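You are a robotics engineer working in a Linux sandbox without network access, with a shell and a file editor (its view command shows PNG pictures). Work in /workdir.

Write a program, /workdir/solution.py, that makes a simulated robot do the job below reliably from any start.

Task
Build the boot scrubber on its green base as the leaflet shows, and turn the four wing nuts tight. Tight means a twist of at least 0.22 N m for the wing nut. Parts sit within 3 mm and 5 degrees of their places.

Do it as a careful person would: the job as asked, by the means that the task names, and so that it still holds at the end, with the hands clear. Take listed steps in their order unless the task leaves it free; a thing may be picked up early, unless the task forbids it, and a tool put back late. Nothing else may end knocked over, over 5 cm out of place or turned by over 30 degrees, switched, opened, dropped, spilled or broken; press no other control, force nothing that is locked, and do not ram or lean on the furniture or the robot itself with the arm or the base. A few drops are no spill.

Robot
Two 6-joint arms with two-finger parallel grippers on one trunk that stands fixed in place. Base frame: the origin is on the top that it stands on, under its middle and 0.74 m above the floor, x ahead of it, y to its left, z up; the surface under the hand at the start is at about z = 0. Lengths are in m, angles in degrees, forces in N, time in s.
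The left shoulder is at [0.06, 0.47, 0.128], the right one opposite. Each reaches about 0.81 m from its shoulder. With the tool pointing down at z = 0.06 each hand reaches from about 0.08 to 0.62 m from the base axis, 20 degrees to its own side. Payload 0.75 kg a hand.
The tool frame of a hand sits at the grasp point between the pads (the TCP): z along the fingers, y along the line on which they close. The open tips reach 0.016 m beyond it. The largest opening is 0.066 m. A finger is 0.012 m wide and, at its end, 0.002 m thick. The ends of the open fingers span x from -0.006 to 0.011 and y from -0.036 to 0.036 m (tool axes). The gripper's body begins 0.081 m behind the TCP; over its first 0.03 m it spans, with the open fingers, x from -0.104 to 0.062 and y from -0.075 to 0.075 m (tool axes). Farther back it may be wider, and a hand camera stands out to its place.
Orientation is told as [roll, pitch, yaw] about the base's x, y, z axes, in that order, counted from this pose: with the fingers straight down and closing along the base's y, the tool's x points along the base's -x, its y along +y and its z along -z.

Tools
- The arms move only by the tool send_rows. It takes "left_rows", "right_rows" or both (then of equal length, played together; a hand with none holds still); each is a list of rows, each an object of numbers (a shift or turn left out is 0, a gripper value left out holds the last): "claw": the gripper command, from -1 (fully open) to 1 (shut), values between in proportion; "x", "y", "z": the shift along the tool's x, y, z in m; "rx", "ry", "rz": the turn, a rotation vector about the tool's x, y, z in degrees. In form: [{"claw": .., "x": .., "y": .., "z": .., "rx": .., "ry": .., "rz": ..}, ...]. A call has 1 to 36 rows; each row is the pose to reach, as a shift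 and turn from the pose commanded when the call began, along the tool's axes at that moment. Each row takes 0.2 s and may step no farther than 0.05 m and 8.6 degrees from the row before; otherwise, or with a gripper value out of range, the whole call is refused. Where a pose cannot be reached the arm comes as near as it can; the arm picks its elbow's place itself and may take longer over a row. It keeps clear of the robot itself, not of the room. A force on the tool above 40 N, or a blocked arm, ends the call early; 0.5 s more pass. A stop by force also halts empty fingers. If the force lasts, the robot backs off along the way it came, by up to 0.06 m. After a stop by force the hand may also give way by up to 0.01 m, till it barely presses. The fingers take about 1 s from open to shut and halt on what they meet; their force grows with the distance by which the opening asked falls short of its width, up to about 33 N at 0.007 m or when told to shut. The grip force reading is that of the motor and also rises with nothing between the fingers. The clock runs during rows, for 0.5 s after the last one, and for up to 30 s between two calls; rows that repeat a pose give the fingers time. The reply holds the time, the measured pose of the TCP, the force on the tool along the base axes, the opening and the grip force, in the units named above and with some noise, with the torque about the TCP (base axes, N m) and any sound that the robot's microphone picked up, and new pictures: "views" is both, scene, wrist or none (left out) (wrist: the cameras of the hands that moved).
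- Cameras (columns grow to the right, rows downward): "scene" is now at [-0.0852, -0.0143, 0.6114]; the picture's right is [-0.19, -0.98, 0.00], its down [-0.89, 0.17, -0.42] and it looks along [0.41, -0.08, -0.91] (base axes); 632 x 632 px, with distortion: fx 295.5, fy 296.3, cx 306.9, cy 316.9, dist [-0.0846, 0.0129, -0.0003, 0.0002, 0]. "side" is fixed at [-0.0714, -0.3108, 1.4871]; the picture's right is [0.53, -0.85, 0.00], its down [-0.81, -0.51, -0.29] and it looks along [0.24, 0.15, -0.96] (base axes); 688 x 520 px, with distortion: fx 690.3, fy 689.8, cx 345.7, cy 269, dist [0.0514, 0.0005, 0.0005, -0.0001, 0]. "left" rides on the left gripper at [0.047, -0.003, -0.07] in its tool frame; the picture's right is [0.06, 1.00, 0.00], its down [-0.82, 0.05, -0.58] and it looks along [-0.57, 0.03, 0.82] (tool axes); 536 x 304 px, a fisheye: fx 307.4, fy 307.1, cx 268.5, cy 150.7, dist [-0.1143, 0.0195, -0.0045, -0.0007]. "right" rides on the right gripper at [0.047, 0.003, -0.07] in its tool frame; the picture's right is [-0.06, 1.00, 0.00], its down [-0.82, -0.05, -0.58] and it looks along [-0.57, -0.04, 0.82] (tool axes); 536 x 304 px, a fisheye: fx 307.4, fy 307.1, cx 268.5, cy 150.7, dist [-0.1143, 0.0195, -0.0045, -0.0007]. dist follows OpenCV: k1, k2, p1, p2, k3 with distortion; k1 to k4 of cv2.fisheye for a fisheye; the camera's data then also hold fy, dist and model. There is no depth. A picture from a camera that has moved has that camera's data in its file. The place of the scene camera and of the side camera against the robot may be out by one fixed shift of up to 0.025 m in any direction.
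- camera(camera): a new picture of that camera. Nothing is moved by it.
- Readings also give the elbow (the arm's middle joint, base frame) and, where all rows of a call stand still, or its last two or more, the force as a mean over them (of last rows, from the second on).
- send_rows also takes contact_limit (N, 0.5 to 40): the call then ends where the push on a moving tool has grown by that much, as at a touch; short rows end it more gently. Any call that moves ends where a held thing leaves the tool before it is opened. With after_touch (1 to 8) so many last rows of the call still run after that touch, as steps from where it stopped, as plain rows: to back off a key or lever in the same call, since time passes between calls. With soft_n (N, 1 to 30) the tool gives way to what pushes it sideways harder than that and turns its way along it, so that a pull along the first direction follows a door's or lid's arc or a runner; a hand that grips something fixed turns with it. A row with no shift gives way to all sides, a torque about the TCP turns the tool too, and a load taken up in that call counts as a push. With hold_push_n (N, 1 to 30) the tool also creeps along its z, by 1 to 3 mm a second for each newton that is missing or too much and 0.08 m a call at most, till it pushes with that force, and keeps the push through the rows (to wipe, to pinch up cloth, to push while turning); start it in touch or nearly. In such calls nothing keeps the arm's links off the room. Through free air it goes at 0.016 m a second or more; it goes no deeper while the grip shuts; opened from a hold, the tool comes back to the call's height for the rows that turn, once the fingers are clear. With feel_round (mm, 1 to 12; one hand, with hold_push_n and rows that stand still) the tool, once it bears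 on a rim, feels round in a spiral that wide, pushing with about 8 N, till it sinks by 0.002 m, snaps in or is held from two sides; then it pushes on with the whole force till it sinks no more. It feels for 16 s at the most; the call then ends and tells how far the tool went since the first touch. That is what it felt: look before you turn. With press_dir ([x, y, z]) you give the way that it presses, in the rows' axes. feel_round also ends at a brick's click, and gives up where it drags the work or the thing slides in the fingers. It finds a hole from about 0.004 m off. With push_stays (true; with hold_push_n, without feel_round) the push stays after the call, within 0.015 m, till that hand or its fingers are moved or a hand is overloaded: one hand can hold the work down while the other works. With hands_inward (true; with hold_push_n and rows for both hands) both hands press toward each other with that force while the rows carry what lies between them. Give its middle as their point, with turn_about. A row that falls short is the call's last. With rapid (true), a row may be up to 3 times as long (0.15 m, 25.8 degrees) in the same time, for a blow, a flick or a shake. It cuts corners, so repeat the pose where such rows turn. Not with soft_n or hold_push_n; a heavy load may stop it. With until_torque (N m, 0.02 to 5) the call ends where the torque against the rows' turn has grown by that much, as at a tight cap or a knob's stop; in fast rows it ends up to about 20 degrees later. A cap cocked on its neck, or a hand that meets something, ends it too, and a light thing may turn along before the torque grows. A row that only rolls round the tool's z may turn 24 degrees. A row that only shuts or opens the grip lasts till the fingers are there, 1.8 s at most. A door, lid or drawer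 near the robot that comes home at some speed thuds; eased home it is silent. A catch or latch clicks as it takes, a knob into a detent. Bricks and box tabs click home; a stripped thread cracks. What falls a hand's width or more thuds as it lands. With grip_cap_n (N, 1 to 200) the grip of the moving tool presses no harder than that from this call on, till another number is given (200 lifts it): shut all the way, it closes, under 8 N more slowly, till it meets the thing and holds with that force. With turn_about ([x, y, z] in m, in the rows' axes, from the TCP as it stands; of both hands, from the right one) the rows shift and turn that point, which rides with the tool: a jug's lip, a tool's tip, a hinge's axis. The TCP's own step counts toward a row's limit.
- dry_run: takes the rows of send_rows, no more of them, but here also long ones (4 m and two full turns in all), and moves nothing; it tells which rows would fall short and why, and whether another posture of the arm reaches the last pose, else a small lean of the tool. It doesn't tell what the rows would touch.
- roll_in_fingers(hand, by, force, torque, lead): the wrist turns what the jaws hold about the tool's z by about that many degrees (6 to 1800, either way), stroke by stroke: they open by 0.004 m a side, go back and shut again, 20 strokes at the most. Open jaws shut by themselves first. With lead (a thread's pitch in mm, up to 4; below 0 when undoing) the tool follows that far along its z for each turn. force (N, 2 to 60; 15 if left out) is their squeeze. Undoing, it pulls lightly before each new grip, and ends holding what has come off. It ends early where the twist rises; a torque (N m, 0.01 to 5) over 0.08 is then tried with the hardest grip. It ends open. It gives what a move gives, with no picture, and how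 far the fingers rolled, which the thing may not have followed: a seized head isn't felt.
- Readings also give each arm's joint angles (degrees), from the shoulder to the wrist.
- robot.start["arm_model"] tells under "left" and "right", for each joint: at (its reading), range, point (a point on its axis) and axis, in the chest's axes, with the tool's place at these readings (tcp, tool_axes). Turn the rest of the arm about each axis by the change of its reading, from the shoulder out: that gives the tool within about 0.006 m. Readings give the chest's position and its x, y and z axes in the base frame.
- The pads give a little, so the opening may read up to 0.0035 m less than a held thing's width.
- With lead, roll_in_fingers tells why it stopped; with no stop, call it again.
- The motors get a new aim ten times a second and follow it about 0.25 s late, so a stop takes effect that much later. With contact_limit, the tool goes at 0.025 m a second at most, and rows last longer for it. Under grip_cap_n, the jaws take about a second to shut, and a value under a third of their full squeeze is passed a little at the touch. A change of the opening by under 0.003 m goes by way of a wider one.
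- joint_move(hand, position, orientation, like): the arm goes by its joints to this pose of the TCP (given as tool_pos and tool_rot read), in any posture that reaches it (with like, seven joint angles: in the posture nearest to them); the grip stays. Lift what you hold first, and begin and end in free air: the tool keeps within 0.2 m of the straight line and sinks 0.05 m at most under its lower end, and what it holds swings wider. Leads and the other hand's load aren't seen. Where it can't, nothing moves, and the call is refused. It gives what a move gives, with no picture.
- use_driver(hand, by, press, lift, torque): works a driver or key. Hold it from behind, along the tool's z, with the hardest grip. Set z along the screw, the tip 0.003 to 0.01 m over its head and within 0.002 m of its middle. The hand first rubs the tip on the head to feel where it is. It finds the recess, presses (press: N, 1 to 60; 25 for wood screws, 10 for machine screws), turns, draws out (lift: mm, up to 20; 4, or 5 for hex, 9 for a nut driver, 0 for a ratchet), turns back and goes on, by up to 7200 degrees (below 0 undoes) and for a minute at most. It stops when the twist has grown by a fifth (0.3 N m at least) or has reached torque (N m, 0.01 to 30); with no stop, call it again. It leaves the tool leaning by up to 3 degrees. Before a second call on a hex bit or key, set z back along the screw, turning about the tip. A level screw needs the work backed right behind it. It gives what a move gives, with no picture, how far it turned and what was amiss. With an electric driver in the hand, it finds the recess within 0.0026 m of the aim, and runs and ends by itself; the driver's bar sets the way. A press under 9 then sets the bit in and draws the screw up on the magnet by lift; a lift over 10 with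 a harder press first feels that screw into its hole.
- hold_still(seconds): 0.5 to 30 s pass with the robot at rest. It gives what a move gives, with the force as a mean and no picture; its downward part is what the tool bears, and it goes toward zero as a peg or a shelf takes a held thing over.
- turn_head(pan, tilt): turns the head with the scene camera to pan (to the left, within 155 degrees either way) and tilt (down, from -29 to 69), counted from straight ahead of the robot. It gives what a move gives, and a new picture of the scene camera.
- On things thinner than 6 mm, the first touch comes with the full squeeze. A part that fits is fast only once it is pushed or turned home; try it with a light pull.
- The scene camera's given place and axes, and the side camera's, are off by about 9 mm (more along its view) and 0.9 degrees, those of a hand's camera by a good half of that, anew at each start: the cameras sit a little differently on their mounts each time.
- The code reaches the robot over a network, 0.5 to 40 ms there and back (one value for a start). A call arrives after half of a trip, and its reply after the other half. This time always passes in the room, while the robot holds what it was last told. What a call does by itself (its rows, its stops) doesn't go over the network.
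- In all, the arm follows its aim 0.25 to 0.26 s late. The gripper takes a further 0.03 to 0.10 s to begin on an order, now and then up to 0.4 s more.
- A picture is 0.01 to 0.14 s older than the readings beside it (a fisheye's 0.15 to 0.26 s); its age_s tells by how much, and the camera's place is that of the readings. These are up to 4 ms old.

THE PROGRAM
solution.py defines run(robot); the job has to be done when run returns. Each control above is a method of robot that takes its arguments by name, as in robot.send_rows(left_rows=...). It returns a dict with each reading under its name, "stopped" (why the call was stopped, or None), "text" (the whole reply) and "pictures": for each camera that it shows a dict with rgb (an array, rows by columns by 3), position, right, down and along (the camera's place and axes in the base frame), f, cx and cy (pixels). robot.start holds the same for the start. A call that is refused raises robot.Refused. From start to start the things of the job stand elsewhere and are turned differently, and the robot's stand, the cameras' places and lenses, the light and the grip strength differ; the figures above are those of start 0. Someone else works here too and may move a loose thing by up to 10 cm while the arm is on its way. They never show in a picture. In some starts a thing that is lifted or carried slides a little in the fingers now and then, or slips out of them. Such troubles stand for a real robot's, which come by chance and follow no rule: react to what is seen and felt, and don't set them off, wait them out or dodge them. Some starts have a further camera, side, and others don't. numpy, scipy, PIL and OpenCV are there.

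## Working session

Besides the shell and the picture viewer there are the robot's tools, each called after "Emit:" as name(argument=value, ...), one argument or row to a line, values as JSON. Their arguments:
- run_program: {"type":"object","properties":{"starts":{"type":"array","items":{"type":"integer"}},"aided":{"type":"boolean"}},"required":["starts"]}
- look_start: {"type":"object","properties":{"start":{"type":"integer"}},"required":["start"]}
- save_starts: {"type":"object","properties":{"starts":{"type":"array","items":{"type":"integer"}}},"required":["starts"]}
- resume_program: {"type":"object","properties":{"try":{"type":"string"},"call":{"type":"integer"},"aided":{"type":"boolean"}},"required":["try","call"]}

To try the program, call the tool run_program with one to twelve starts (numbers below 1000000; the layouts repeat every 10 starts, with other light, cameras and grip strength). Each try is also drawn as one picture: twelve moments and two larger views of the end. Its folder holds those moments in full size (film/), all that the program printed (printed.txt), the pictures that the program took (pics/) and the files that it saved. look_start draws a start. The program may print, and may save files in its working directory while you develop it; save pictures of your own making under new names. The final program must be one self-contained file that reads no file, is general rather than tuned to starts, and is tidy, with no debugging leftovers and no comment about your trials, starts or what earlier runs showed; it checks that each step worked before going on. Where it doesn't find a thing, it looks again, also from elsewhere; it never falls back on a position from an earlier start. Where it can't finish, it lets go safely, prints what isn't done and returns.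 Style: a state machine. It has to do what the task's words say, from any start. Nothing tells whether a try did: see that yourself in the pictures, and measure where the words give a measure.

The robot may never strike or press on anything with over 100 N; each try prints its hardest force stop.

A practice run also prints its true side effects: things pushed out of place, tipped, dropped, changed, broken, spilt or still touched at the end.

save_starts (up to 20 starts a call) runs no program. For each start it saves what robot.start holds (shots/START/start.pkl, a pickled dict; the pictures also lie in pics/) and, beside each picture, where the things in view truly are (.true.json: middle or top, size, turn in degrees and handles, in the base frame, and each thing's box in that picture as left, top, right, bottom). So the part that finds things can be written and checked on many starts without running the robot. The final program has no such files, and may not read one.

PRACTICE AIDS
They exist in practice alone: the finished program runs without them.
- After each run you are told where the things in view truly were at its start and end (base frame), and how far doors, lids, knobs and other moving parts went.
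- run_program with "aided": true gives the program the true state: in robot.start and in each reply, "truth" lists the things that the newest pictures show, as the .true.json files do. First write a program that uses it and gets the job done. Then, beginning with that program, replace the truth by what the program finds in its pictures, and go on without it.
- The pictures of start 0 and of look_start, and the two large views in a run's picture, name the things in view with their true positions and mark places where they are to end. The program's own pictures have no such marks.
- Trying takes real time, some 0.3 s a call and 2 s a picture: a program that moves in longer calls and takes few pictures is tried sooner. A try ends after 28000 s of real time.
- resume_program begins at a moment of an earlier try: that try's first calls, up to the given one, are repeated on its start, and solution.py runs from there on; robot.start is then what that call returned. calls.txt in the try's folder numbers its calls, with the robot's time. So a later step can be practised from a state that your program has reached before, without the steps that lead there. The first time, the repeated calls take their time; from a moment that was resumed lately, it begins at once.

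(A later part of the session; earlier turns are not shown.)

```bash
cd /workdir; cat src/f_search.py src/g_arm.py src/h_kinds.py
```

```text
# ---------------------------------------------------------------- finding things by their colours

REWARDS = np.zeros((12, 12), np.float32)
REWARDS[:, TABLE] = -1
REWARDS[np.diag_indices(12)] = 1
REWARDS[TABLE] = np.where(np.arange(12) == TABLE, 0, -1)
REWARDS[TABLE, CLUTTER] = REWARDS[CLUTTER] = 0
REWARDS[STEEL, (PAPER, GREEN)] = 0.5
REWARDS[BLADE, (TABLE, PAPER, STEEL)] = (0, 0.7, 1)
REWARDS[PAPER, STEEL] = -1


class Pattern:
    """Points inside a shape, level by level, with the material that a camera should see there."""

    def __init__(self, slices, spacing, period=2 * np.pi):
        """A slice is (material, share of the score, x span, y span, z), in mm."""
        self.groups = []
        for material, share, xs, ys, z in slices:
            axes = [np.linspace(*span, max(2, round(abs(span[1] - span[0]) / spacing) + 1)) for span in (xs, ys)]
            points = np.array(list(itertools.product(*axes))) * MM
            self.groups.append((material, share / len(points), points, z * MM))
        self.anchor = self.groups[0][2].mean(0)
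        radius = max(norm(points).max() for _, _, points, _ in self.groups)
        self.yaw_step, self.period = min(5 * MM / radius, 20 * DEG), period


class Ground:
    """The pictures' labels laid out flat over a patch of the table, at any height."""

    def __init__(self, views, centre=(0.375, 0.0), half=(0.5, 0.9), cell=4 * MM):
        self.views, self.cell, self.labels = views, cell, [view.labels.copy() for view in views]
        self.corner = np.asarray(centre, float)[:2] - half
        self.shape = tuple(np.round(2 * np.broadcast_to(half, 2) / cell).astype(int))
        self.cells = self.corner + cell * np.indices(self.shape).reshape(2, -1).T
        self.pixels = {}
        for view, labels in zip(views, self.labels):
            labels[view.silhouette(view.screens, 4)] = CLUTTER

    def explain(self, bodies, grow=2):
        """Takes known things out of the search."""
        for view, labels in zip(self.views, self.labels):
            labels[view.silhouette(bodies, grow)] = CLUTTER

    def crop_to_table(self):
        """Takes the wall and the floor out of the search."""
        for view, labels in zip(self.views, self.labels):
            _, patches, stats, _ = cv2.connectedComponentsWithStats(
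                cv2.erode((labels == TABLE).astype(np.uint8), np.ones((3, 3), np.uint8)))
            pixels = np.argwhere((stats[:, cv2.CC_STAT_AREA] > 1500)[patches] & (patches > 0))[:, ::-1]
            inside = np.zeros_like(labels)
            if len(pixels):
                cv2.fillConvexPoly(inside, cv2.convexHull(pixels.astype(np.int32)), 1)
            labels[cv2.erode(inside, np.ones((5, 5), np.uint8)) == 0] = CLUTTER

    def layer(self, height):
        height = round(height, 3)
        if height not in self.pixels:
            points = np.c_[self.cells, np.full(len(self.cells), height)]
            index, best, first = np.full(len(points), -1, np.int32), np.full(len(points), 0.4), 0
            for view in self.views:
                pixels, central = view.project(points), unit(points - view.eye) @ view.frame[:3, 2]
                better = view.shows(pixels) & (central > best)
                index[better] = first + np.round(pixels[better]) @ (1, view.rgb.shape[1])
                best[better], first = central[better], first + view.labels.size
            self.pixels[height] = index
        return np.concatenate([labels.ravel() for labels in self.labels] + [[CLUTTER]])[self.pixels[height]]

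    def best(self, pattern, level=0.0, allowed=on_table, yaws=None):
        """The best score and pose of a pattern that rests at the given level.

        The middle of the pattern's first slice has to lie on its own colour, at an allowed place."""
        rewards = [REWARDS[material][self.layer(level + z)] * share for material, share, _, z in pattern.groups]
        anchor = pattern.anchor
        seeds = np.flatnonzero((rewards[0] > 0) & allowed(self.cells))
        seeds = seeds[::len(seeds) // 1500 + 1]
        if yaws is None:
            yaws = np.arange(0, pattern.period, pattern.yaw_step)
        best = (-1.0, None)
        for yaw in yaws if len(seeds) else ():
            spin = turn(Z * yaw)[:2, :2]
            score = 0
            for reward, (_, _, points, _) in zip(rewards, pattern.groups):
                steps = np.round((points - anchor) @ spin.T / self.cell).astype(int) @ (self.shape[1], 1)
                score = score + reward.take(seeds[:, None] + steps, mode="clip").sum(1)
            if score.max() > best[0]:
                middle = self.cells[seeds[score > score.max() - 0.01]]
                middle = middle[norm(middle - self.cells[seeds[score.argmax()]]) < 15 * MM].mean(0)
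                best = (score.max(), flat_pose(*(middle - spin @ anchor), level, yaw))
        return best


def agreement(view, body, scene):
    """How well the picture's colours suit the body where it should show: from -1 to 1."""
    pixels = np.argwhere(view.silhouette([body]) & ~view.silhouette(view.screens, 3))[:, ::-1]
    pixels = pixels[::len(pixels) // 700 + 1]
    pixels = pixels[view.shows(pixels)]
    if len(pixels) < 10:
        return 0.0
    rays = view.rays(pixels)
    depth, material = cast([body], view.eye, rays)
    visible = np.isfinite(depth) & (depth <= cast(scene, view.eye, rays)[0])
    return REWARDS[material, view.labels[pixels[:, 1], pixels[:, 0]]][visible].sum() / (visible.sum() + 1)


def surround(x, y, share, z=0):
    """Slices of bare table on the four sides of a shape."""
    return [(TABLE, share / 4, xs, ys, z) for a in SIGNS
            for xs, ys in (((a * x, a * x), (-y / 2, y / 2)), ((-x / 2, x / 2), (a * y, a * y)))]


def sole_pattern(colour):
    return Pattern([(colour, 0.25, (-42, 42), (-8, 8), 40), (colour, 0.25, (-42, 42), (-8, 8), 22),
                    (WOOD, 0.25, (-81, -54), (-10, 10), 12), (WOOD, 0.25, (54, 81), (-10, 10), 12)], 9, np.pi)


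def fallen_sole_pattern(colour):
    return Pattern([(colour, 0.4, (-42, 42), (20, 41), 22), (WOOD, 0.3, (-81, 81), (3, 13), 26),
                    (WOOD, 0.15, (-81, -54), (3, 13), 8), (WOOD, 0.15, (54, 81), (3, 13), 8)], 8)


BASE_PATTERN = Pattern([(GREEN, 0.2, (-8, 8), (-8, 8), 6), (GREEN, 0.8, (-90, 90), (-130, 130), 6)], 20, np.pi)
SIDE_PATTERN = Pattern([(YELLOW, 0.4, (-45, 45), (22, 42), 33), (WOOD, 0.4, (-81, 81), (-13, 13), 38),
                        (WOOD, 0.2, (-81, 81), (-13, 13), 12)], 11)
FALLEN_SIDE_PATTERN = Pattern([(YELLOW, 0.25, (-45, 45), (-12, 12), 58), (YELLOW, 0.25, (-45, 45), (-12, 12), 40),
                               (WOOD, 0.25, (-81, -58), (-16, 16), 30), (WOOD, 0.25, (58, 81), (-16, 16), 30)], 11, np.pi)
STRIP_PATTERN = Pattern([(GREEN, 1.0, (-82, 82), (-11, 11), 6)], 8, np.pi)
BAR_PATTERN = Pattern([(STEEL, 0.3, (100, 125), (-10, 10), 3), (STEEL, 0.3, (-125, -100), (-10, 10), 3),
                       (BLADE, 0.2, (-90, 90), (-9, 6), 3), (BLADE, 0.2, (-90, 90), (11.5, 11.5), 31)], 8)
FALLEN_BAR_PATTERN = Pattern([(STEEL, 0.5, (-88, 88), (-6, 16), 2), (BLADE, 0.25, (-125, 125), (-11, -11), 6),
                              (BLADE, 0.25, (-125, 125), (-11, -11), 22)], 8)
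SPACER_PATTERN = Pattern([(BLACK, 0.5, (-4, 4), (-4, 4), 28), (BLACK, 0.5, (-4, 4), (-4, 4), 6),
                          *surround(38, 38, 0.8, 18)], 4, 1 * DEG)
FALLEN_SPACER_PATTERN = Pattern([(BLACK, 1.0, (-14, 14), (-6, 6), 12), *surround(34, 24, 0.8, 12)], 4, np.pi)
NUT_PATTERN = Pattern([(STEEL, 0.7, (-5, 5), (-5, 5), 8), (BLADE, 0.15, (11, 17), (0, 0), 14),
                       (BLADE, 0.15, (-17, -11), (0, 0), 14), *surround(30, 30, 0.8, 8)], 4, np.pi)
LEAFLET_PATTERN = Pattern([(PAPER, 0.1, (6, 10), (-4, 4), 12)]
                          + [(PAPER, 0.3, (0.6 * z,) * 2, (-205, 205), z) for z in (12, 130, 250)], 20)


# ---------------------------------------------------------------- driving one arm

WIDE_OPEN, EMPTY = 0.066, 1.5 * MM
PAD = np.array([3.6, 0, 16]) * MM
FRICTION = np.array([0.26, 0, 0, 0.15, 0.1, 0.15]) * DEG
SAG_PER_TORQUE, FRICTION_PER_SAG = 0.155 * DEG, 0.64
JOINT_SIGNS = {"left": np.array([-1, 1, 1, -1, 1, -1]), "right": np.ones(6)}


class Setback(Exception):
    """A step did not work out; the state machine decides how to go on."""


def between(start, end, fractions):
    step = gap(end, start)
    return [nudged(start, step * fraction) for fraction in fractions]


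def eased(count):
    """Fractions of a way that start and end gently."""
    return (1 - np.cos(np.linspace(0, np.pi, int(np.ceil(count * np.pi / 2)) + 2)[1:])) / 2


class Arm:
    """Knows where an arm truly is, and brings it to a pose in spite of its soft joints."""

    def __init__(self, robot, side):
        self.robot, self.side = robot, side
        self.lens = View(robot.start["pictures"][side])
        self.given_mount = inverse(read_pose(robot.start, side)) @ self.lens.given
        self.mount, self.calibration, self.correction = self.given_mount, np.zeros(6), np.zeros(6)
        self.finger_sighting, self.base_sightings = None, []
        self.load, self.trim = 0.0, np.zeros((2, 6))
        self.shut = False
        self.note(robot.start)
        self.lose_aim()

    def note(self, reply):
        self.reply, self.opening = reply, reply[self.side + "_opening"]
        self.reading = joints_for(self.side, read_pose(reply, self.side))

    def lose_aim(self):
        """After a stop the commanded pose is only known roughly."""
        self.aim, self.aim_age = self.reading + self.lag_band(self.reading).mean(0), np.inf

    def correct(self, tool=None):
        """Takes the hand to be at the pose where it was seen; with none, goes by the calibration alone."""
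        self.correction = 0 if tool is None else joints_for(self.side, tool) - self.reading - self.calibration

    @property
    def offsets(self):
        return self.calibration + self.correction

    @property
    def joints(self):
        return self.reading + self.offsets

    @property
    def tool(self):
        return tool_pose(self.side, self.joints)

    def effort(self, tool, start=None):
        """Roughly the seconds that the way to a pose takes."""
        change = abs(joints_for(self.side, tool) - (self.joints if start is None else start))
        return (change / DEG / (20, 20, 20, 30, 30, 30)).max()

    def bodies(self, joints=None, opening=None):
        return arm_bodies(self.side, self.joints if joints is None else joints,
                          self.opening if opening is None else opening)

    def reaches(self, tool, margin=2 * DEG):
        reading = joints_for(self.side, tool) - self.offsets
        return bool(((reading > LOWEST + margin) & (reading < HIGHEST - margin)).all())

    def leaned(self, tool):
        """The pose, leaned about the fingertips as little as it takes to be within easy reach."""
        tip = carry(tool, PAD)
        axis = np.cross(unit((tip - SHOULDERS[self.side]) * (1, 1, 0)), Z)
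        for angle in np.arange(0, 8, 0.25) * DEG:
            result = pose(tip, turn(axis * angle)) @ pose(-tip) @ tool
            if joints_for(self.side, result)[2] - self.offsets[2] > 33 * DEG:
                break
        return result

    def look(self):
        view = View(self.robot.camera(camera=self.side)["pictures"][self.side])
        self.reading = joints_for(self.side, view.given @ inverse(self.given_mount))
        view.frame, view.screens = self.tool @ self.mount, finger_bodies(self.tool, self.opening)
        return view

    def imagine(self, tool):
        """The camera as it would stand with the open hand at a pose; its picture is not to be used."""
        self.lens.frame, self.lens.screens = tool @ self.mount, finger_bodies(tool, WIDE_OPEN)
        return self.lens

    def lag_band(self, joints):
        """By how much the command has to lead a joint that moves down (first row) or up."""
        links = link_poses(self.side, joints)
        outward = links[0][:3, 0]
        elbow, wrist, tool = ((links[i][:3, 3] - SHOULDERS[self.side]) @ outward for i in (2, 4, 6))
        moments = 0.86 * wrist + (0.41 + self.load) * tool + np.array([0.81, -1.27 - self.load]) * elbow
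        sag = np.r_[0, -SAG_PER_TORQUE * 9.81 * moments, 0, 0, 0]
        friction = FRICTION + FRICTION_PER_SAG * abs(sag)
        return sag + np.outer(SIGNS, friction) + self.trim

    def send(self, aims, opening=None, **options):
        """Sends commanded joint angles as rows. Returns why the call was stopped, if it was."""
        back = inverse(tool_pose(self.side, self.aim))
        rows = []
        for aim in aims:
            step = (gap(back @ tool_pose(self.side, aim), pose()) / (1, 1, 1, DEG, DEG, DEG)).round(6)
            rows.append(dict(zip(("x", "y", "z", "rx", "ry", "rz"), map(float, step))))
        if opening is not None:
            rows[0]["claw"] = float(np.clip(1 - 2 * opening / WIDE_OPEN, -1, 1))
            self.shut = opening == 0
        self.note(self.robot.send_rows(**{self.side + "_rows": rows}, **options))
        self.aim, self.aim_age = aims[-1], self.aim_age + 1
        if "left the tool" in (self.reply["stopped"] or ""):
            self.shut = False
        if self.reply["stopped"] or any("out of reach" in key for key in self.reply):
            self.lose_aim()
        return self.reply["stopped"]

    def play(self, path, opening=None, free=True, **options):
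        """Follows true joint angles. A move through free air also teaches how the joints lag."""
        if np.isnan(path).any():
            raise Setback("a pose is out of reach")
        last, (low, high) = self.reading, self.lag_band(self.reading)
        slack = np.clip((self.aim - last - low) / np.maximum(high - low, 1e-4), 0, 1)
        aims, speed = [self.aim], 3 if options.get("rapid") else 1
        for joints in np.array(path) - self.offsets:
            slack = np.clip(slack + (joints - last) / (0.12 * DEG), 0, 1)
            low, high = self.lag_band(joints)
            aim, last = joints + low + slack * (high - low), joints
            aims += list(np.linspace(aims[-1], aim, int(self.stride(aims[-1], aim) / speed) + 2)[1:])
        for first in range(1, len(aims), 36):
            if self.aim is not aims[first - 1]:
                return "out of reach"
            if self.send(aims[first:first + 36], opening, **options):
                return self.reply["stopped"]
        if free:
            short = np.clip(last - self.reading, -0.5 * DEG, 0.5 * DEG)
            gain = 0.35 + 0.08 * np.array([slack < 0.2, slack > 0.8])
            self.trim = np.clip(0.95 * self.trim + gain * short, -0.8 * DEG, 0.8 * DEG)
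        return None

    def stride(self, start, end):
        """The length of a move, in the longest rows that the robot takes."""
        rates = np.array([jacobian(self.side, joints) @ (end - start) for joints in np.linspace(start, end, 3)])
        return max(norm(rates[:, :3]).max() / 0.047, norm(rates[:, 3:]).max() / (8.2 * DEG))

    def glide(self, tool, speed=0.1, **options):
        """Moves in a straight line."""
        if self.aim_age == np.inf and options.get("free", True):
            self.renew_aim()
        step = gap(tool, self.tool)
        count = max(norm(step[:3]) / (0.2 * speed), norm(step[3:]) / (6.5 * DEG))
        poses = between(self.tool, tool, eased(count)) + [tool]
        return self.play([joints_for(self.side, frame) for frame in poses], **options)

    def swing(self, waypoints, **options):
        """Moves through free air by the joints."""
        if self.aim_age > 8:
            self.renew_aim()
        path = [self.joints]
        for joints in waypoints:
            start = path[-1]
            path += [start + (joints - start) * fraction for fraction in eased(1.13 * self.stride(start, joints))]
        return self.play(path[1:] + path[-1:], **options)

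    def renew_aim(self):
        """Rows count from the commanded pose, of which one slowly loses track; this tells it anew."""
        frame = tool_pose(self.side, self.aim)
        angles = Rotation.from_matrix(frame[:3, :3] @ DOWN).as_euler("xyz", degrees=True)
        like = np.insert(self.aim * JOINT_SIGNS[self.side] / DEG, 2, 0)
        with contextlib.suppress(self.robot.Refused):
            self.note(self.robot.joint_move(hand=self.side, position=frame[:3, 3].tolist(),
                                            orientation=angles.tolist(), like=like.tolist()))
            self.aim_age = np.inf if self.reply["stopped"] else 0

    def miss(self, tool, points):
        return norm((carry(tool, points) - carry(self.tool, points)) * (1, 1, 0.4)).max()

    def settle(self, tool, points, tolerance, tries=4):
        """Corrects the pose till the given points of the tool's frame are near enough to their places."""
        for _ in range(tries):
            if self.miss(tool, points) < tolerance or self.glide(tool, 0.01, contact_limit=15):
                break
        return self.miss(tool, points)

    def set_opening(self, opening):
        self.send([self.aim], opening)
        return self.opening


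# ---------------------------------------------------------------- the kinds of part and their places

class Grip:
    """A way to hold a part: the middle of the fingertips goes to `point` (mm, in the part's frame).

    With a `roll` the fingers take a fallen part by its top and bottom, or from below. It is then put down
    with a `lean` (about x, then y), as nearly upright as the hand allows, and tips over by itself."""

    def __init__(self, point, width, slack, yaw, tilt, cost=0.0, roll=0, lean=(0, 0)):
        rolled = turn(X * roll * DEG)
        tip = np.array(point) * MM + rolled @ Z * 5 * MM * abs(np.sin(tilt * DEG))
        self.tool = pose(tip, rolled @ turn(Z * yaw * DEG) @ turn(Y * tilt * DEG) @ DOWN) @ pose(-PAD)
        self.width, self.opening = width * MM, (width + 2 * slack) * MM
        self.tilt, self.cost = abs(tilt) * DEG, cost + abs(tilt) / 10
        self.lean = pose(rotation=turn(Y * lean[1] * DEG) @ turn(X * lean[0] * DEG))

    def set_over_table(self, solids):
        """Raises the leaning pose till both part and hand clear the table. A drop adds to the cost."""
        tool = self.lean @ self.tool
        part, *hand = (body.corners()[:, 2].min() for body in
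                       (Body(solids, self.lean), Body(PALM, tool), *finger_bodies(tool, self.opening)))
        drop = max(0, part - min(hand) + MM)
        self.lean, self.cost = raised(self.lean, drop - part), self.cost + drop / (2 * MM)


def grips(points, width, slack, yaws=(0, 180), roll=0):
    return [Grip(point, width, slack, yaw, tilt, 1.5 * rank ** 0.5, roll, (-34 * np.sign(roll), 0))
            for rank, point in enumerate(points) for yaw in yaws
            for tilt in (0, 8, -8, 16, -16, 26, -26, 36, -36, 45, -45)]


def hooks(xs, near, far, z):
    """Shut fingers that reach over a bare end of a part, from either side, to draw it nearer."""
    return [Grip((x, y, z), 0, 0, yaw, -tilt)
            for x in xs for y, yaw in ((far + 10, 90), (near - 10, -90)) for tilt in (36, 44, 52)]


class Posture:
    """A way in which a part lies, given over a flat pose at which its pattern is to be seen."""

    def __init__(self, pattern, least_score, turned=(0, 0, 0), shift=(0, 0, 0), level=0, yaws=(0,), wobble=0.3):
        """`yaws` are turns that the pattern cannot tell apart; the part may rock about x by `wobble`."""
        self.pattern, self.least_score, self.level = pattern, least_score, level * MM
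        self.rest = pose(np.array(shift) * MM, Rotation.from_euler("zyx", turned[::-1], degrees=True).as_matrix())
        self.yaws, self.wobble, self.fallen = np.array(yaws) * DEG, wobble * DEG, any(turned)


class Kind:
    def __init__(self, name, solids, mass, holes, turns, seats, postures, holds, rescues=(), draws=()):
        """`turns` are the yaws that leave the part looking the same; seats are (x, y, z, yaw) on the base.

        `holds` grip the upright part, `rescues` the fallen one, and `draws` hook one that is out of reach."""
        self.name, self.solids, self.mass, self.postures = name, solids, mass, postures
        self.holes = np.outer(holes, X) * MM
        self.peg = (PIN_TOP if seats[0][2] < PIN_TOP else STUD_TOP) * MM
        self.turns = [flat_pose(0, 0, 0, yaw * DEG) for yaw in turns]
        self.seats = [flat_pose(x * MM, y * MM, z * MM, yaw * DEG) for x, y, z, yaw in seats]
        self.grips, self.rescues, self.draws = sorted(holds, key=lambda grip: grip.cost), rescues, draws
        for grip in rescues:
            grip.set_over_table(solids)


def sole_kind(name, colour, y):
    return Kind(name + " sole brush", sole_brush(colour), 0.07, (-68, 68), (0, 180), [(0, a * y, 6, 0) for a in SIGNS],
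                [Posture(sole_pattern(colour), 0.4), Posture(fallen_sole_pattern(colour), 0.4, (-90, 0, 0), (0, 0, 14), wobble=4)],
                grips([(x, 0, 7) for x in (0, 36, -36, 64, -64)], 28, 7),
                grips([(60 * a, 3, 8) for a in SIGNS], 16, 7, roll=90), hooks((-68, 68), -14, 14, 6))


ROUND = range(0, 360, 30)
BLACK_SOLE, RED_SOLE = sole_kind("black", BLACK, 69), sole_kind("red", RED, 23)
BAR = Kind("scraper bar", SCRAPER_BAR, 0.2, (-112, 112), (0,), [(68 * a, 0, 22, -90 * a) for a in SIGNS],
           [Posture(BAR_PATTERN, 0.35, yaws=(0, 180)), Posture(FALLEN_BAR_PATTERN, 0.35, (-90, 0, 0), (0, -13, 13), yaws=(0, 180))],
           grips([(x, 11.5, 14) for x in (0, 40, -40, 72, -72)], 3, 9),
           grips([(x, 2, 2) for x in (0, 40, -40)], 4, 6, roll=90), hooks((-110, 110), -9, 9, -1))
SPACER = Kind("spacer tube", SPACER_TUBE, 0.02, (0,), ROUND, [(x, y, 26, 0) for x, y in STUDS],
              [Posture(SPACER_PATTERN, 0.3), Posture(FALLEN_SPACER_PATTERN, 0.3, (0, 90, 0), (-17.5, 0, 10.9), yaws=range(0, 180, 30))],
              grips([(0, 0, 16)], 21.8, 8, ROUND),
              [Grip((3, 0, z), 21.8, 8, 90 - 90 * a, -a * tilt, 0, flip, (flip, max(tilt - 58, 0)))
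               for z, flip in ((17, 0), (18, 180)) for a in SIGNS for tilt in (45, 58, 68, 76)])
SIDE = Kind("side brush", SIDE_BRUSH, 0.16, (-68, 68), (0,), [(0, 112 * a, 61, 90 + 90 * a) for a in SIGNS],
            [Posture(SIDE_PATTERN, 0.45), Posture(FALLEN_SIDE_PATTERN, 0.45, (90, 0, 0), (0, 20, 17))],
            grips([(64 * a, 0, z) for z in (18, 30) for a in SIGNS], 34, 7),
            grips([(66 * a, -5, 20) for a in SIGNS], 40, 7, roll=-90), hooks((-70, 70), -17, 17, 30))
STRIP = Kind("cover strip", COVER_STRIP, 0.04, (-68, 68), (0, 180), [(0, 112 * a, 101, 0) for a in SIGNS],
             [Posture(STRIP_PATTERN, 0.55, level=level) for level in (0, RACK_TOP)],
             grips([(x, 0, 1.5) for x in (0, 24, -24, 56, -56)], 28, 6), draws=hooks((-68, 68), -14, 14, 0))
NUT = Kind("wing nut", WING_NUT, 0.02, (0,), ROUND, [(x, y, 109, 0) for x, y in STUDS],
           [Posture(NUT_PATTERN, 0.45, yaws=range(0, 180, 30)),
            *(Posture(NUT_PATTERN, 0.35, (-90, 0, roll), (0, -7, 8.4), yaws=ROUND, wobble=3) for roll in (-22, 22)),
            Posture(NUT_PATTERN, 0.35, (180, 0, 0), (0, 0, 19), yaws=range(0, 180, 30))],
           grips([(0, 0, 3)], 17.5, 7),
           grips([(0, 3, 6)], 12, 4, roll=90) + [Grip((0, 0, 11), 17.5, 7, yaw, tilt, 0, 180, (180, -2 * tilt * a))
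                                                 for yaw, a in ((0, 1), (180, -1)) for tilt in (-42, 42)])
STEPS = ((RED_SOLE, BLACK_SOLE), (BAR,), (SPACER,), (SIDE,), (STRIP,), (NUT,))
SEARCH_ORDER = (SIDE, RED_SOLE, BLACK_SOLE, STRIP, BAR, SPACER, NUT)


class Part(Body):
    def __init__(self, kind, frame):
        super().__init__(kind.solids, frame)
        self.kind, self.seat = kind, None

    @property
    def upright(self):
        return self.frame[2, 2] > 0.9

    @property
    def grips(self):
        return self.kind.grips if self.upright else self.kind.rescues

    def is_among(self, parts, radius):
        return any(part.kind is self.kind and norm(part.frame[:2, 3] - self.frame[:2, 3]) < radius for part in parts)
```

```bash
cd /workdir; cat src/i_bench.py; 
```

```text
# ---------------------------------------------------------------- what is known of the bench

WALL, LEAST_SUPPORT = 0.765, 0.3
ROOM = [Body([box((-100, 900), (-900, 900), (-23, -3), TABLE, False),
              box((WALL / MM, 800), (-900, 900), (0, 700), CLUTTER, False)], pose()), Body(POLE, pose())]


class Bench:
    def __init__(self):
        self.base, self.leaflet, self.racks, self.parts, self.ruled_out = None, [], [], [], []
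        self.head_shift, self.head_turn = np.zeros(3), np.eye(3)
        self.unexplained, self.upset = np.zeros((0, 3)), set()

    def bodies(self, without=None):
        return ([self.base] * (self.base is not None) + self.leaflet + self.racks
                + [part for part in self.parts if part is not without])

    def seated(self):
        return [part for part in self.parts if part.seat is not None]

    def loose(self, kind):
        return [part for part in self.parts if part.kind is kind and part.seat is None]

    def free_seats(self, kind):
        taken = [part.seat for part in self.parts if part.kind is kind]
        return [seat for seat in range(len(kind.seats)) if seat not in taken]

    def seat_frame(self, kind, seat):
        return self.base.frame @ kind.seats[seat]

    def find_base(self, view):
        """Finds the base in a picture whose camera is not yet known well. True if it is there."""
        score, frame = Ground([view]).best(BASE_PATTERN, FEET)
        if score < 0.5:
            return False
        base = Body(BASE, flat_pose(*frame[:3, 3], wrap(yaw_of(frame), np.pi)))
        support = fit([(view, base, [base])], [Belief([base], 0.02, np.array([2, 2, 5]) * DEG)], (8, 5, 3, 2))
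        if share(support) < 0.4:
            return False
        self.base = Body(BASE, flat_pose(*base.frame[:2, 3], FEET, yaw_of(base.frame)))
        view.frame = self.base.frame @ inverse(base.frame) @ view.frame
        return True

    def learn_head(self, view):
        self.head_shift, self.head_turn = view.eye - view.given[:3, 3], view.given[:3, :3].T @ view.frame[:3, :3]

    def place_head(self, view):
        """Finds the pose of the head's camera. Returns the support that the base gives to it."""
        view.frame = pose(view.given[:3, 3] + self.head_shift, view.given[:3, :3] @ self.head_turn)
        built = [self.base] + self.seated()
        return fit([(view, self.base, built)], [Belief([view], 4 * MM, 0.4 * DEG)], (4, 3, 2))

    def track_base(self, view, reach, step):
        """Looks for the base within reach of its place, and moves it there with all that is on it."""
        built, start = [self.base] + self.seated(), self.base.frame
        search_pose([(view, self.base, built)], start, (reach, reach, 0, 0, 0, reach / 0.2), (step,) * 5 + (step / 0.12,))
        for part in built[1:]:
            part.frame = self.base.frame @ inverse(start) @ part.frame
        belief = Belief(built, (step, step, 1e-5), (1e-4, 1e-4, step / 0.12))
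        return share(fit([(view, self.base, built)], [belief], (4, 3, 2)))

    def find_leaflet(self, views):
        score, frame = Ground(views).best(LEAFLET_PATTERN, yaws=np.arange(-44, 45, 2) * DEG)
        if score > 0.5:
            self.leaflet = [Body(LEAFLET, frame)]
            fit([(view, *self.leaflet, self.leaflet) for view in views],
                [Belief(self.leaflet, (0.015, 0.015, 1e-4), np.array([0.1, 1, 4]) * DEG)], (8, 5, 3))

    def rule_out(self, part):
        """Forgets a part that is not where it was thought to be."""
        self.parts.remove(part)
        self.ruled_out.append(part)

    def postures(self, kind):
        return [posture for posture in kind.postures if kind in self.upset or not posture.fallen]

    def take_stock(self, views, whole_table=True):
        """Finds the loose parts. Wide pictures replace what was known of them, near ones add to it."""
        former = [part for part in self.parts if part.seat is None and whole_table]
        self.parts = [part for part in self.parts if part not in former]
        ground = Ground(views)
        ground.explain(self.leaflet + ROOM[1:], 4)
        if whole_table:
            ground.crop_to_table()
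        ground.explain([self.base] + self.parts)
        for kind in SEARCH_ORDER:
            wanted = len(self.free_seats(kind))
            while 0 < wanted and len(self.loose(kind)) < wanted + 2 * (kind is NUT):
                postures = self.postures(kind)[:1 if kind is NUT else None]
                score, frame, posture = max(((*ground.best(posture.pattern, posture.level), posture)
                                             for posture in postures), key=lambda match: match[0])
                if score < posture.least_score * (1 if whole_table else 0.85):
                    break
                part = Part(kind, frame @ posture.rest)
                ground.explain([part])
                if not part.is_among(self.ruled_out, 0.015) and part.corners()[:, 0].max() < WALL:
                    self.parts.append(part)
            for part in former:
                if part.kind is kind and len(self.loose(kind)) < wanted and not part.is_among(self.parts, 0.03):
                    self.parts.append(part)
        if not self.racks and len(self.loose(STRIP)) == 2:
            self.racks = [Body(RACK, flattened(part.frame)) for part in self.loose(STRIP)]
        if whole_table:
            strange = ~np.isin(ground.layer(4 * MM), (TABLE, CLUTTER, PAPER)).reshape(ground.shape)
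            cells = ground.cells[ndimage.binary_opening(strange, np.ones((3, 3))).ravel()]
            self.unexplained = np.c_[cells, np.zeros(len(cells))]

    def still_there(self, view, part):
        """Checks a part's measured place in a picture from close above it, and refines it."""
        scene, start = self.bodies(), part.frame
        sightings, small = [(view, part, scene)], len(part.kind.holes) == 1
        if small:
            search_pose(sightings, pose(start[:3, 3]), (3 * MM, 3 * MM, 0, 0, 0, 24 * DEG), (0.75 * MM,) * 5 + (2 * DEG,))
        belief = Belief([part], np.array([1, 1, 0.5]) * MM, np.array([0.1, 0.1, 4 if small else 1]) * DEG,
                        pose(part.frame[:3, 3]))
        support = fit(sightings, [belief], (3, 2) if small else (8, 5, 3, 2))
        steel = part.kind in (BAR, NUT)
        if (share(support) > 0.3 and norm(gap(part.frame, start)[:3]) < 5 * MM
                and (steel or agreement(view, part, scene) > 0.2)):
            return True
        part.frame = start
        return False

    def try_posture(self, view, part, posture, flat):
        """Fits the part in a posture near a flat pose. Returns the support that it finds, and its pose."""
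        kind, trial = part.kind, Part(part.kind, flat @ posture.rest)
        sightings = [(view, trial, self.bodies(part) + [trial])]
        span, swing = (0.012, 15 * DEG) if len(kind.holes) == 1 else (0.012, 1.4 * posture.pattern.yaw_step)
        search_pose(sightings, flat, (span, span, 0, 0, 0, swing * (kind is not SPACER or posture.fallen)),
                    (1.2 * MM,) * 5 + (swing / 4,))
        pivot = trial.frame @ inverse(posture.rest)
        belief = Belief([trial], np.array([3, 3, 1]) * MM, (posture.wobble, 0.3 * DEG, 6 * DEG), pivot)
        return share(fit(sightings, [belief], (6, 4, 3, 2))), trial.frame

    def pinpoint(self, view, part):
        """Measures a loose part in a hand's picture. False if it is not near its place."""
        kind, centre = part.kind, part.frame[:3, 3]
        radius = 0.06 if kind in self.upset else 0.03
        ground = Ground([view], centre, radius + 0.17, 2 * MM)
        alike = (kind, BLACK_SOLE) if kind is SPACER else (kind,)
        ground.explain([body for body in self.bodies(part) if getattr(body, "kind", kind) in alike], 0)
        trials = []
        for posture in self.postures(kind):
            reach = radius + norm(posture.pattern.anchor)
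            score, flat = ground.best(posture.pattern, posture.level, lambda cells: norm(cells - centre[:2]) < reach)
            if score < 0.7 * posture.least_score or norm(flat[:2, 3] - centre[:2]) > radius:
                if kind is not BAR or posture.fallen:
                    continue
                flat = flattened(part.frame)
            trials += [self.try_posture(view, part, posture, flat @ flat_pose(0, 0, 0, yaw)) for yaw in posture.yaws]
        support, frame = max(trials, key=lambda pair: pair[0], default=(0, None))
        if support >= LEAST_SUPPORT:
            part.frame = frame
        return support >= LEAST_SUPPORT

    def find_on_pegs(self, view, part, target):
        """Looks for the part anywhere between its seat and the tops of its pegs. True if it is there."""
        kind, scene = part.kind, self.bodies(part)
        travel = kind.peg + self.base.frame[2, 3] - target[2, 3]
        belief = Belief([view], 1 * MM, 0.2 * DEG)
        fit([(view, self.base, scene)], [belief], (4, 3, 2))
        trials = []
        for height, yaw in itertools.product(np.arange(0, travel, 0.008), kind.postures[0].yaws if kind is NUT else [0]):
            trial = Part(kind, target @ flat_pose(0, 0, height, yaw))
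            sightings = [(view, trial, scene + [trial])]
            search_pose(sightings, trial.frame, (0, 0, 0.005, 0, 5 * DEG * (len(kind.holes) > 1), 15 * DEG * (kind is NUT)),
                        (1, 1, MM, 1, 0.7 * DEG, 4 * DEG))
            belief = Belief([trial], np.array([0.5, 0.5, 2]) * MM, np.array([1, 1, 6 if kind is NUT else 0.3]) * DEG)
            trials.append((share(fit(sightings, [belief], (4, 3, 2))), trial.frame))
        support, frame = max(trials, key=lambda pair: pair[0])
        if support >= 0.5:
            part.frame = frame
        return support >= 0.5

    def free_spots(self):
        """Places on the table that are clear of all known things, with the room around each."""
        spots = np.array(list(itertools.product(np.arange(0.08, 0.5, 0.02), np.arange(-0.4, 0.41, 0.025), [0.0])))
        room = np.full(len(spots), np.inf)
        for solid, back, wire in Crowd(self.bodies() + ROOM[1:]).pieces:
            room = np.minimum(room, solid.distance(carry(back, spots + Z * max(wire[:, 2].min(), 0))))
        if len(self.unexplained):
            room = np.minimum(room, norm(spots[:, None] - self.unexplained[::3]).min(1))
        return spots[room > 0.035], room[room > 0.035]
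```

```bash
cd /workdir; cat src/j_cell.py
```

```text
# ---------------------------------------------------------------- both arms and the head at the bench

SURVEY_PANS, SURVEY_TILT = (38, 0, -38), 55
SLIP = 10 * DEG


def pointing(position, heading, tilt=0.0):
    """A tool pose whose camera looks toward the heading, with the fingers leaning that way by the tilt."""
    return pose(position, turn(Z * heading) @ turn(-Y * tilt) @ DOWN)


def backed_off(tool, distance=0.055):
    return tool @ pose(-Z * distance)


def whitener(covariance, shift, tilt):
    """Weights for a measured pose, with the least doubt that its covariance does not show."""
    return np.linalg.inv(np.linalg.cholesky(covariance + np.diag(np.repeat([shift, tilt], 3) ** 2)))


class Cell:
    def __init__(self, robot):
        self.robot, self.bench = robot, Bench()
        self.arms = [Arm(robot, side) for side in SHOULDERS]
        self.held = {}

    def other(self, arm):
        return self.arms[arm is self.arms[0]]

    def moving_bodies(self, arm, joints, opening=None):
        bodies = arm.bodies(joints, opening)[3:]
        if arm in self.held:
            part, in_hand = self.held[arm]
            tool = tool_pose(arm.side, joints)
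            bodies += [Body(part.solids, tool @ pose(PAD, turn(Y * slip)) @ pose(-PAD) @ in_hand)
                       for slip in (-SLIP, SLIP)]
        return bodies

    def obstacles(self, arm, without=None):
        without = self.held[arm][0] if arm in self.held else without
        return self.bench.bodies(without) + ROOM + arm.bodies()[:1]

    def lift_off(self, arm):
        """Lifts the held part off the table, and away from an arm's foot if it lies close to one."""
        part, in_hand = self.held[arm]
        lifted = raised(backed_off(arm.tool, 0.05), 0.015)
        away = np.concatenate([part.corners() - shoulder for shoulder in SHOULDERS.values()]) * (1, 1, 0)
        away = away[norm(away).argmin()]
        slanting = pose(unit(away) * 0.035) @ lifted
        if norm(away) < 0.135 and arm.reaches(slanting):
            crowd = Crowd(self.bench.bodies(part))
            if all(crowd.clearance([Body(part.solids, tool @ in_hand), *finger_bodies(tool, arm.opening)]) > 2 * MM
                   for tool in between(arm.tool, slanting, (0.2, 0.4, 0.6, 0.8))):
                lifted = slanting
        return arm.glide(lifted, 0.06)

    def route(self, arm, goal, opening=None):
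        """Waypoints to the goal's joints that keep clear of everything, or None."""
        fixed, other = Crowd(self.obstacles(arm)), Crowd(self.other(arm).bodies())

        def room(joints):
            bodies = self.moving_bodies(arm, joints, opening)
            return min(fixed.clearance(bodies, 0.012), other.clearance(bodies, 0.03) - 0.018)

        def clear(start, end):
            fractions = np.linspace(0, 1, int(abs(end - start)[:3].max() / (3 * DEG)
                                              + abs(end - start)[3:].max() / (20 * DEG)) + 3)[1:-1]
            return all(room(start + (end - start) * fraction) >= least for fraction in fractions)

        def lifted(joints, height, reach):
            tool = tool_pose(arm.side, joints)
            outward = (tool[:3, 3] - SHOULDERS[arm.side]) * (1, 1, 0)
            spot = SHOULDERS[arm.side] * (1, 1, 0) + unit(outward) * min(norm(outward), reach)
            joints = joints_for(arm.side, pose(spot + Z * max(height, tool[2, 3]), tool[:3, :3]))
            return np.clip(joints - arm.offsets, LOWEST, HIGHEST) + arm.offsets

        least = min(0.011, room(arm.joints) - MM, max(room(goal) - MM, 2 * MM))
        detours = [[]] + [[lifted(end, height, reach) for end in (arm.joints, goal)]
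                          for height, reach in ((0.22, 0.5), (0.27, 0.4), (0.27, 0.28))]
        for detour in detours:
            points = [arm.joints, *detour, goal]
            if not np.isnan(points).any() and room(goal) >= least and all(map(clear, points, points[1:])):
                return points[1:]
        return None

    def travel(self, arm, tool, opening=None):
        goal = joints_for(arm.side, tool)
        if not arm.reaches(tool, 0):
            raise Setback("a pose is out of reach")
        route = self.route(arm, goal, opening)
        if route is None and not self.is_parked(self.other(arm)):
            self.park(self.other(arm))
            route = self.route(arm, goal, opening)
        if route is None:
            raise Setback("no clear way for the %s arm" % arm.side)
        if arm.swing(route, opening=opening):
            raise Setback("the %s arm was stopped on its way" % arm.side)

    def rest_pose(self, arm, variant=0):
        outward = np.sign(SHOULDERS[arm.side][1])
        heading, reach = ((95, 0.25), (15, 0.22))[variant]
        spot = SHOULDERS[arm.side] * (1, 1, 0) + turn(Z * outward * heading * DEG) @ X * reach
        return pointing(spot + Z * (0.2, 0.27)[variant], outward * heading * DEG)

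    def is_parked(self, arm, variant=0):
        return norm(arm.tool[:3, 3] - self.rest_pose(arm, variant)[:3, 3]) < 0.04

    def park(self, arm, variant=0):
        if not self.is_parked(arm, variant):
            route = self.route(arm, joints_for(arm.side, self.rest_pose(arm, variant)))
            if route is None or arm.swing(route):
                raise Setback("the %s arm cannot get out of the way" % arm.side)

    def head_view(self, pan, tilt=SURVEY_TILT):
        view = View(self.robot.turn_head(pan=pan, tilt=tilt)["pictures"]["scene"])
        view.screens = [body for arm in self.arms for body in arm.bodies()]
        return view

    def lose(self, arm):
        """Notes that the held part is left where it is: it may have fallen there, and lie in any way."""
        part, in_hand = self.held.pop(arm)
        part.frame, arm.load = flattened(arm.tool @ in_hand), 0.0
        self.bench.upset.add(part.kind)

    def withdraw(self, arm):
        """Loosens the fingers unless they carry a part, and raises the hand out of whatever it is near."""
        if arm in self.held and (arm.opening < EMPTY or not arm.shut):
            self.lose(arm)
        if arm not in self.held and arm.opening < WIDE_OPEN - 0.012:
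            arm.set_opening(arm.opening + 0.008)
        for _ in range(9):
            if Crowd(self.obstacles(arm)).clearance(self.moving_bodies(arm, arm.joints)) > 0.015:
                break
            ways = (raised(arm.tool, 0.02), backed_off(arm.tool, 0.02), arm.leaned(raised(arm.tool, 0.02)))
            way = next(filter(arm.reaches, ways), None)
            if way is None:
                break
            before = arm.tool
            arm.glide(way, 0.03, free=False, contact_limit=22)
            if arm in self.held and norm(gap(arm.tool, before)[:3]) < 0.01:
                self.lose(arm)
                arm.set_opening(arm.opening + 0.008)

    def survey(self, variant=0):
        """Looks over the whole table with the head."""
        for arm in self.arms:
            self.park(arm, variant)
        views = [self.head_view(pan) for pan in SURVEY_PANS]
        if share(np.concatenate([self.bench.place_head(view) for view in views])) < 0.35:
            self.follow_base(views[1])
            for view in views:
                self.bench.place_head(view)
        if not self.bench.leaflet:
            self.bench.find_leaflet(views)
        self.bench.take_stock(views)

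    def follow_base(self, view):
        """Finds a base that has been moved: roughly with the head, then with a hand's camera."""
        bench = self.bench
        view.frame = pose(view.given[:3, 3] + bench.head_shift, view.given[:3, :3] @ bench.head_turn)
        bench.track_base(view, 0.11, 4 * MM)
        arm = min(self.arms, key=lambda arm: norm(SHOULDERS[arm.side] - bench.base.frame[:3, 3]))
        if not (self.go_and_see(arm, bench.base, bench.bodies(), (0.36, 0.42, 0.48), (48, 62, 76))
                and bench.track_base(arm.look(), 0.012, 1.5 * MM) > 0.4):
            raise Setback("the base is lost")

    def comb_table(self, kinds):
        """Looks over the table, patch by patch, with the hands' cameras till a part of the kinds shows."""
        patches = np.array(list(itertools.product((0.16, 0.36, 0.56), np.arange(-0.6, 0.61, 0.2), [0.0])))
        for patch in patches[np.argsort(norm(patches - self.bench.base.frame[:3, 3] - 0.2 * X))]:
            arm = self.arms[int(patch[1] < 0)]
            crowd = Crowd(self.obstacles(arm))
            tools = [tool for tool in self.viewpoints(arm, patch, (0.3, 0.36), (75, 60, 45), range(-90, 91, 30), 25 * DEG)
                     if crowd.clearance(self.moving_bodies(arm, joints_for(arm.side, tool), WIDE_OPEN), 0.04) >= 0.04]
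            if tools:
                try:
                    self.travel(arm, tools[len(tools) // 6], WIDE_OPEN)
                except Setback:
                    continue
                self.bench.take_stock([arm.look()], whole_table=False)
                if any(map(self.bench.loose, kinds)):
                    return

    def viewpoints(self, arm, target, distances, elevations, headings, sight=27 * DEG):
        """Reachable tool poses whose camera sees the target; headings count from the arm's own."""
        outward = target - SHOULDERS[arm.side]
        for distance, elevation, heading in itertools.product(distances, elevations, headings):
            tool = pointing((0, 0, 0), np.arctan2(outward[1], outward[0]) + heading * DEG,
                            (90 - elevation) * DEG - sight)
            tool[:3, 3] = target - carry(tool, arm.mount[:3, 3] + distance * (turn(-Y * sight) @ Z))
            if arm.reaches(tool, 7 * DEG):
                yield tool

    def go_and_see(self, arm, body, scene, distances, elevations, keep_off=(), then=None, also=np.zeros((0, 3)),
                   tried=()):
        """Takes the hand's camera to where it sees as much of the body's outline as it can."""
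        corners = np.r_[body.corners(), also]
        target = (corners.min(0) + corners.max(0)) / 2
        tools = [tool for sight in (18, 31)
                 for tool in self.viewpoints(arm, target, distances, elevations, range(-120, 121, 24), sight * DEG)]
        promises = []
        for tool in tools + [arm.tool]:
            view = arm.imagine(tool)
            pixels = view.project(corners)
            fresh = all(norm(unit(view.eye - target) - unit(carry(old, arm.mount[:3, 3]) - target)) > 0.35
                        for old in tried)
            if fresh and view.shows(pixels, 14).all():
                delay = arm.effort(tool) + (0 if then is None else arm.effort(tool, joints_for(arm.side, then)))
                promises.append((np.sqrt(norm(np.ptp(pixels, axis=0))) * np.exp(-delay / 30), tool))
        fixed, moving = Crowd(self.obstacles(arm)), Crowd(keep_off)
        merits = []
        for promise, tool in sorted(promises, key=lambda pair: -pair[0]):
            bodies = self.moving_bodies(arm, joints_for(arm.side, tool), WIDE_OPEN)
            if min(moving.clearance(bodies, 0.035) - 0.015, fixed.clearance(bodies, 0.02)) > 0.019:
                edges = Edges(arm.imagine(tool), body, scene, 8)
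                merits.append((promise * (edges.weight.sum() / edges.whole) ** 2, tool))
                if len(merits) >= 16:
                    break
        for _, tool in sorted(merits, key=lambda pair: -pair[0])[:3]:
            if arm.effort(tool) < 0.01 and arm.opening > WIDE_OPEN - 3 * MM:
                return True
            route = self.route(arm, joints_for(arm.side, tool), WIDE_OPEN)
            if route is not None:
                return not arm.swing(route, opening=WIDE_OPEN)
        return False

    def sight_fingers(self, arm):
        """Finds where the hand's camera sits by looking at its own fingertips. True if they were seen."""
        sightings = []
        for opening in (0.008, 0.036, WIDE_OPEN):
            arm.send([arm.aim] * 3, opening)
            view = arm.look()
            view.frame, view.screens = arm.given_mount, []
            tips = finger_bodies(pose(), arm.opening, FINGER_TIPS)
            sightings += [(view, tip, tips) for tip in tips]
        nudge = best_nudge(sightings, view.frame, (0.012, 0.012, 0.018, 0, 0, 0), (0.7 * MM, 0.7 * MM, 2 * MM, 1, 1, 1))
        belief = Belief([view for view, _, _ in sightings[::2]], np.array([4, 4, 8]) * MM, 0.45 * DEG)
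        belief.apply(gap(inverse(nudge @ view.frame) @ view.frame, pose()))
        if share(fit(sightings, [belief], (7, 5, 4, 3, 2, 2))) < 0.35:
            return False
        arm.mount = view.frame
        arm.finger_sighting = view.frame, whitener(belief.covariance, 0.15 * MM, 0.05 * DEG)
        return True

    def sight_base(self, arm):
        """Measures the hand's camera against the base, for the adjustment. True if the fit is beyond doubt."""
        base, view = self.bench.base, arm.look()
        starts = [view.frame]
        yaws = yaw_of(base.frame) + np.arange(-16, 17, 1) * DEG
        score, frame = Ground([view], base.frame[:3, 3], 0.35).best(BASE_PATTERN, FEET, yaws=yaws)
        if score > 0.3:
            starts.insert(len(arm.base_sightings) >= 2, base.frame @ inverse(frame) @ view.frame)
        steps = [np.zeros(6), *np.r_[np.eye(6), -np.eye(6)] * np.repeat([0.02, 4 * DEG], 3)]
        best = (0.0, None)
        for step, start in itertools.product(steps, starts):
            view.frame = nudged(base.frame, step) @ inverse(base.frame) @ start
            view.screens = finger_bodies(view.frame @ inverse(arm.mount), arm.opening)
            belief = Belief([view] + view.screens, 0.03, 5 * DEG)
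            support = share(fit([(view, base, self.bench.bodies())], [belief], (14, 10, 6, 4, 3, 2)))
            if support > best[0]:
                weights = whitener(belief.covariance, 0.3 * MM, 0.05 * DEG)
                best = support, (arm.reading, inverse(base.frame) @ view.frame, weights)
            if support > 0.8:
                break
        if best[0] > 0.7:
            arm.base_sightings.append(best[1])
        return best[0] > 0.7

    def adjust(self):
        """Finds the joints' offsets, the cameras' mounts and the base's place that suit all sightings."""
        base = self.bench.base
        guess = np.r_[base.frame[:2, 3], FEET, yaw_of(base.frame)]

        def misfit(values):
            terms = [(values[:4] - guess) / (0.03, 0.03, 0.7 * MM, 3 * DEG)]
            for arm, (offsets, shift) in zip(self.arms, values[4:].reshape(2, 2, 6)):
                mount, weights = arm.finger_sighting
                terms += [offsets / (np.repeat([1.5, 4.5], 3) * DEG), weights @ shift]
                for reading, seen, weights in arm.base_sightings:
                    camera = tool_pose(arm.side, reading + offsets) @ mount @ nudged(pose(), shift)
                    terms.append(weights @ gap(inverse(flat_pose(*values[:4]) @ seen) @ camera, pose()))
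            return np.concatenate(terms)

        start = np.r_[guess, np.concatenate([np.r_[arm.calibration, np.zeros(6)] for arm in self.arms])]
        best = least_squares(misfit, start, x_scale=MM, max_nfev=6)
        best = least_squares(misfit, best.x, x_scale=MM, max_nfev=6, loss="soft_l1", f_scale=2)
        moved = flat_pose(*best.x[:4]) @ inverse(base.frame)
        for body in self.bench.bodies():
            body.frame = moved @ body.frame
        for arm, (offsets, shift) in zip(self.arms, best.x[4:].reshape(2, 2, 6)):
            arm.calibration, arm.mount = offsets, arm.finger_sighting[0] @ nudged(pose(), shift)
        return np.sqrt(np.mean(best.fun ** 2))

    def calibrate(self, arm, wanted=5):
        """Looks at the base from postures that differ as much as they can."""
        target, arm.base_sightings = self.bench.base.frame[:3, 3] + Z * 0.04, []
        crowd = Crowd(self.obstacles(arm))
        tools = [tool for tool in self.viewpoints(arm, target, (0.29, 0.35), (48, 62, 76), range(-120, 121, 20))
                 if crowd.clearance(self.moving_bodies(arm, joints_for(arm.side, tool)), 0.05) >= 0.05]
        postures = np.array([joints_for(arm.side, tool) for tool in tools]) * (2, 2, 2, 1, 1, 0.6)
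        novelty = -norm(postures - postures.mean(0))
        for attempt in range(min(len(tools), 2 * wanted)):
            choice = novelty.argmax()
            distance = norm(postures - postures[choice])
            novelty = np.minimum(novelty, distance) if attempt else distance
            try:
                self.travel(arm, tools[choice])
            except Setback:
                continue
            if self.sight_base(arm):
                self.adjust()
            if len(arm.base_sightings) >= wanted:
                break
        self.park(arm)
        return len(arm.base_sightings) >= 3
```

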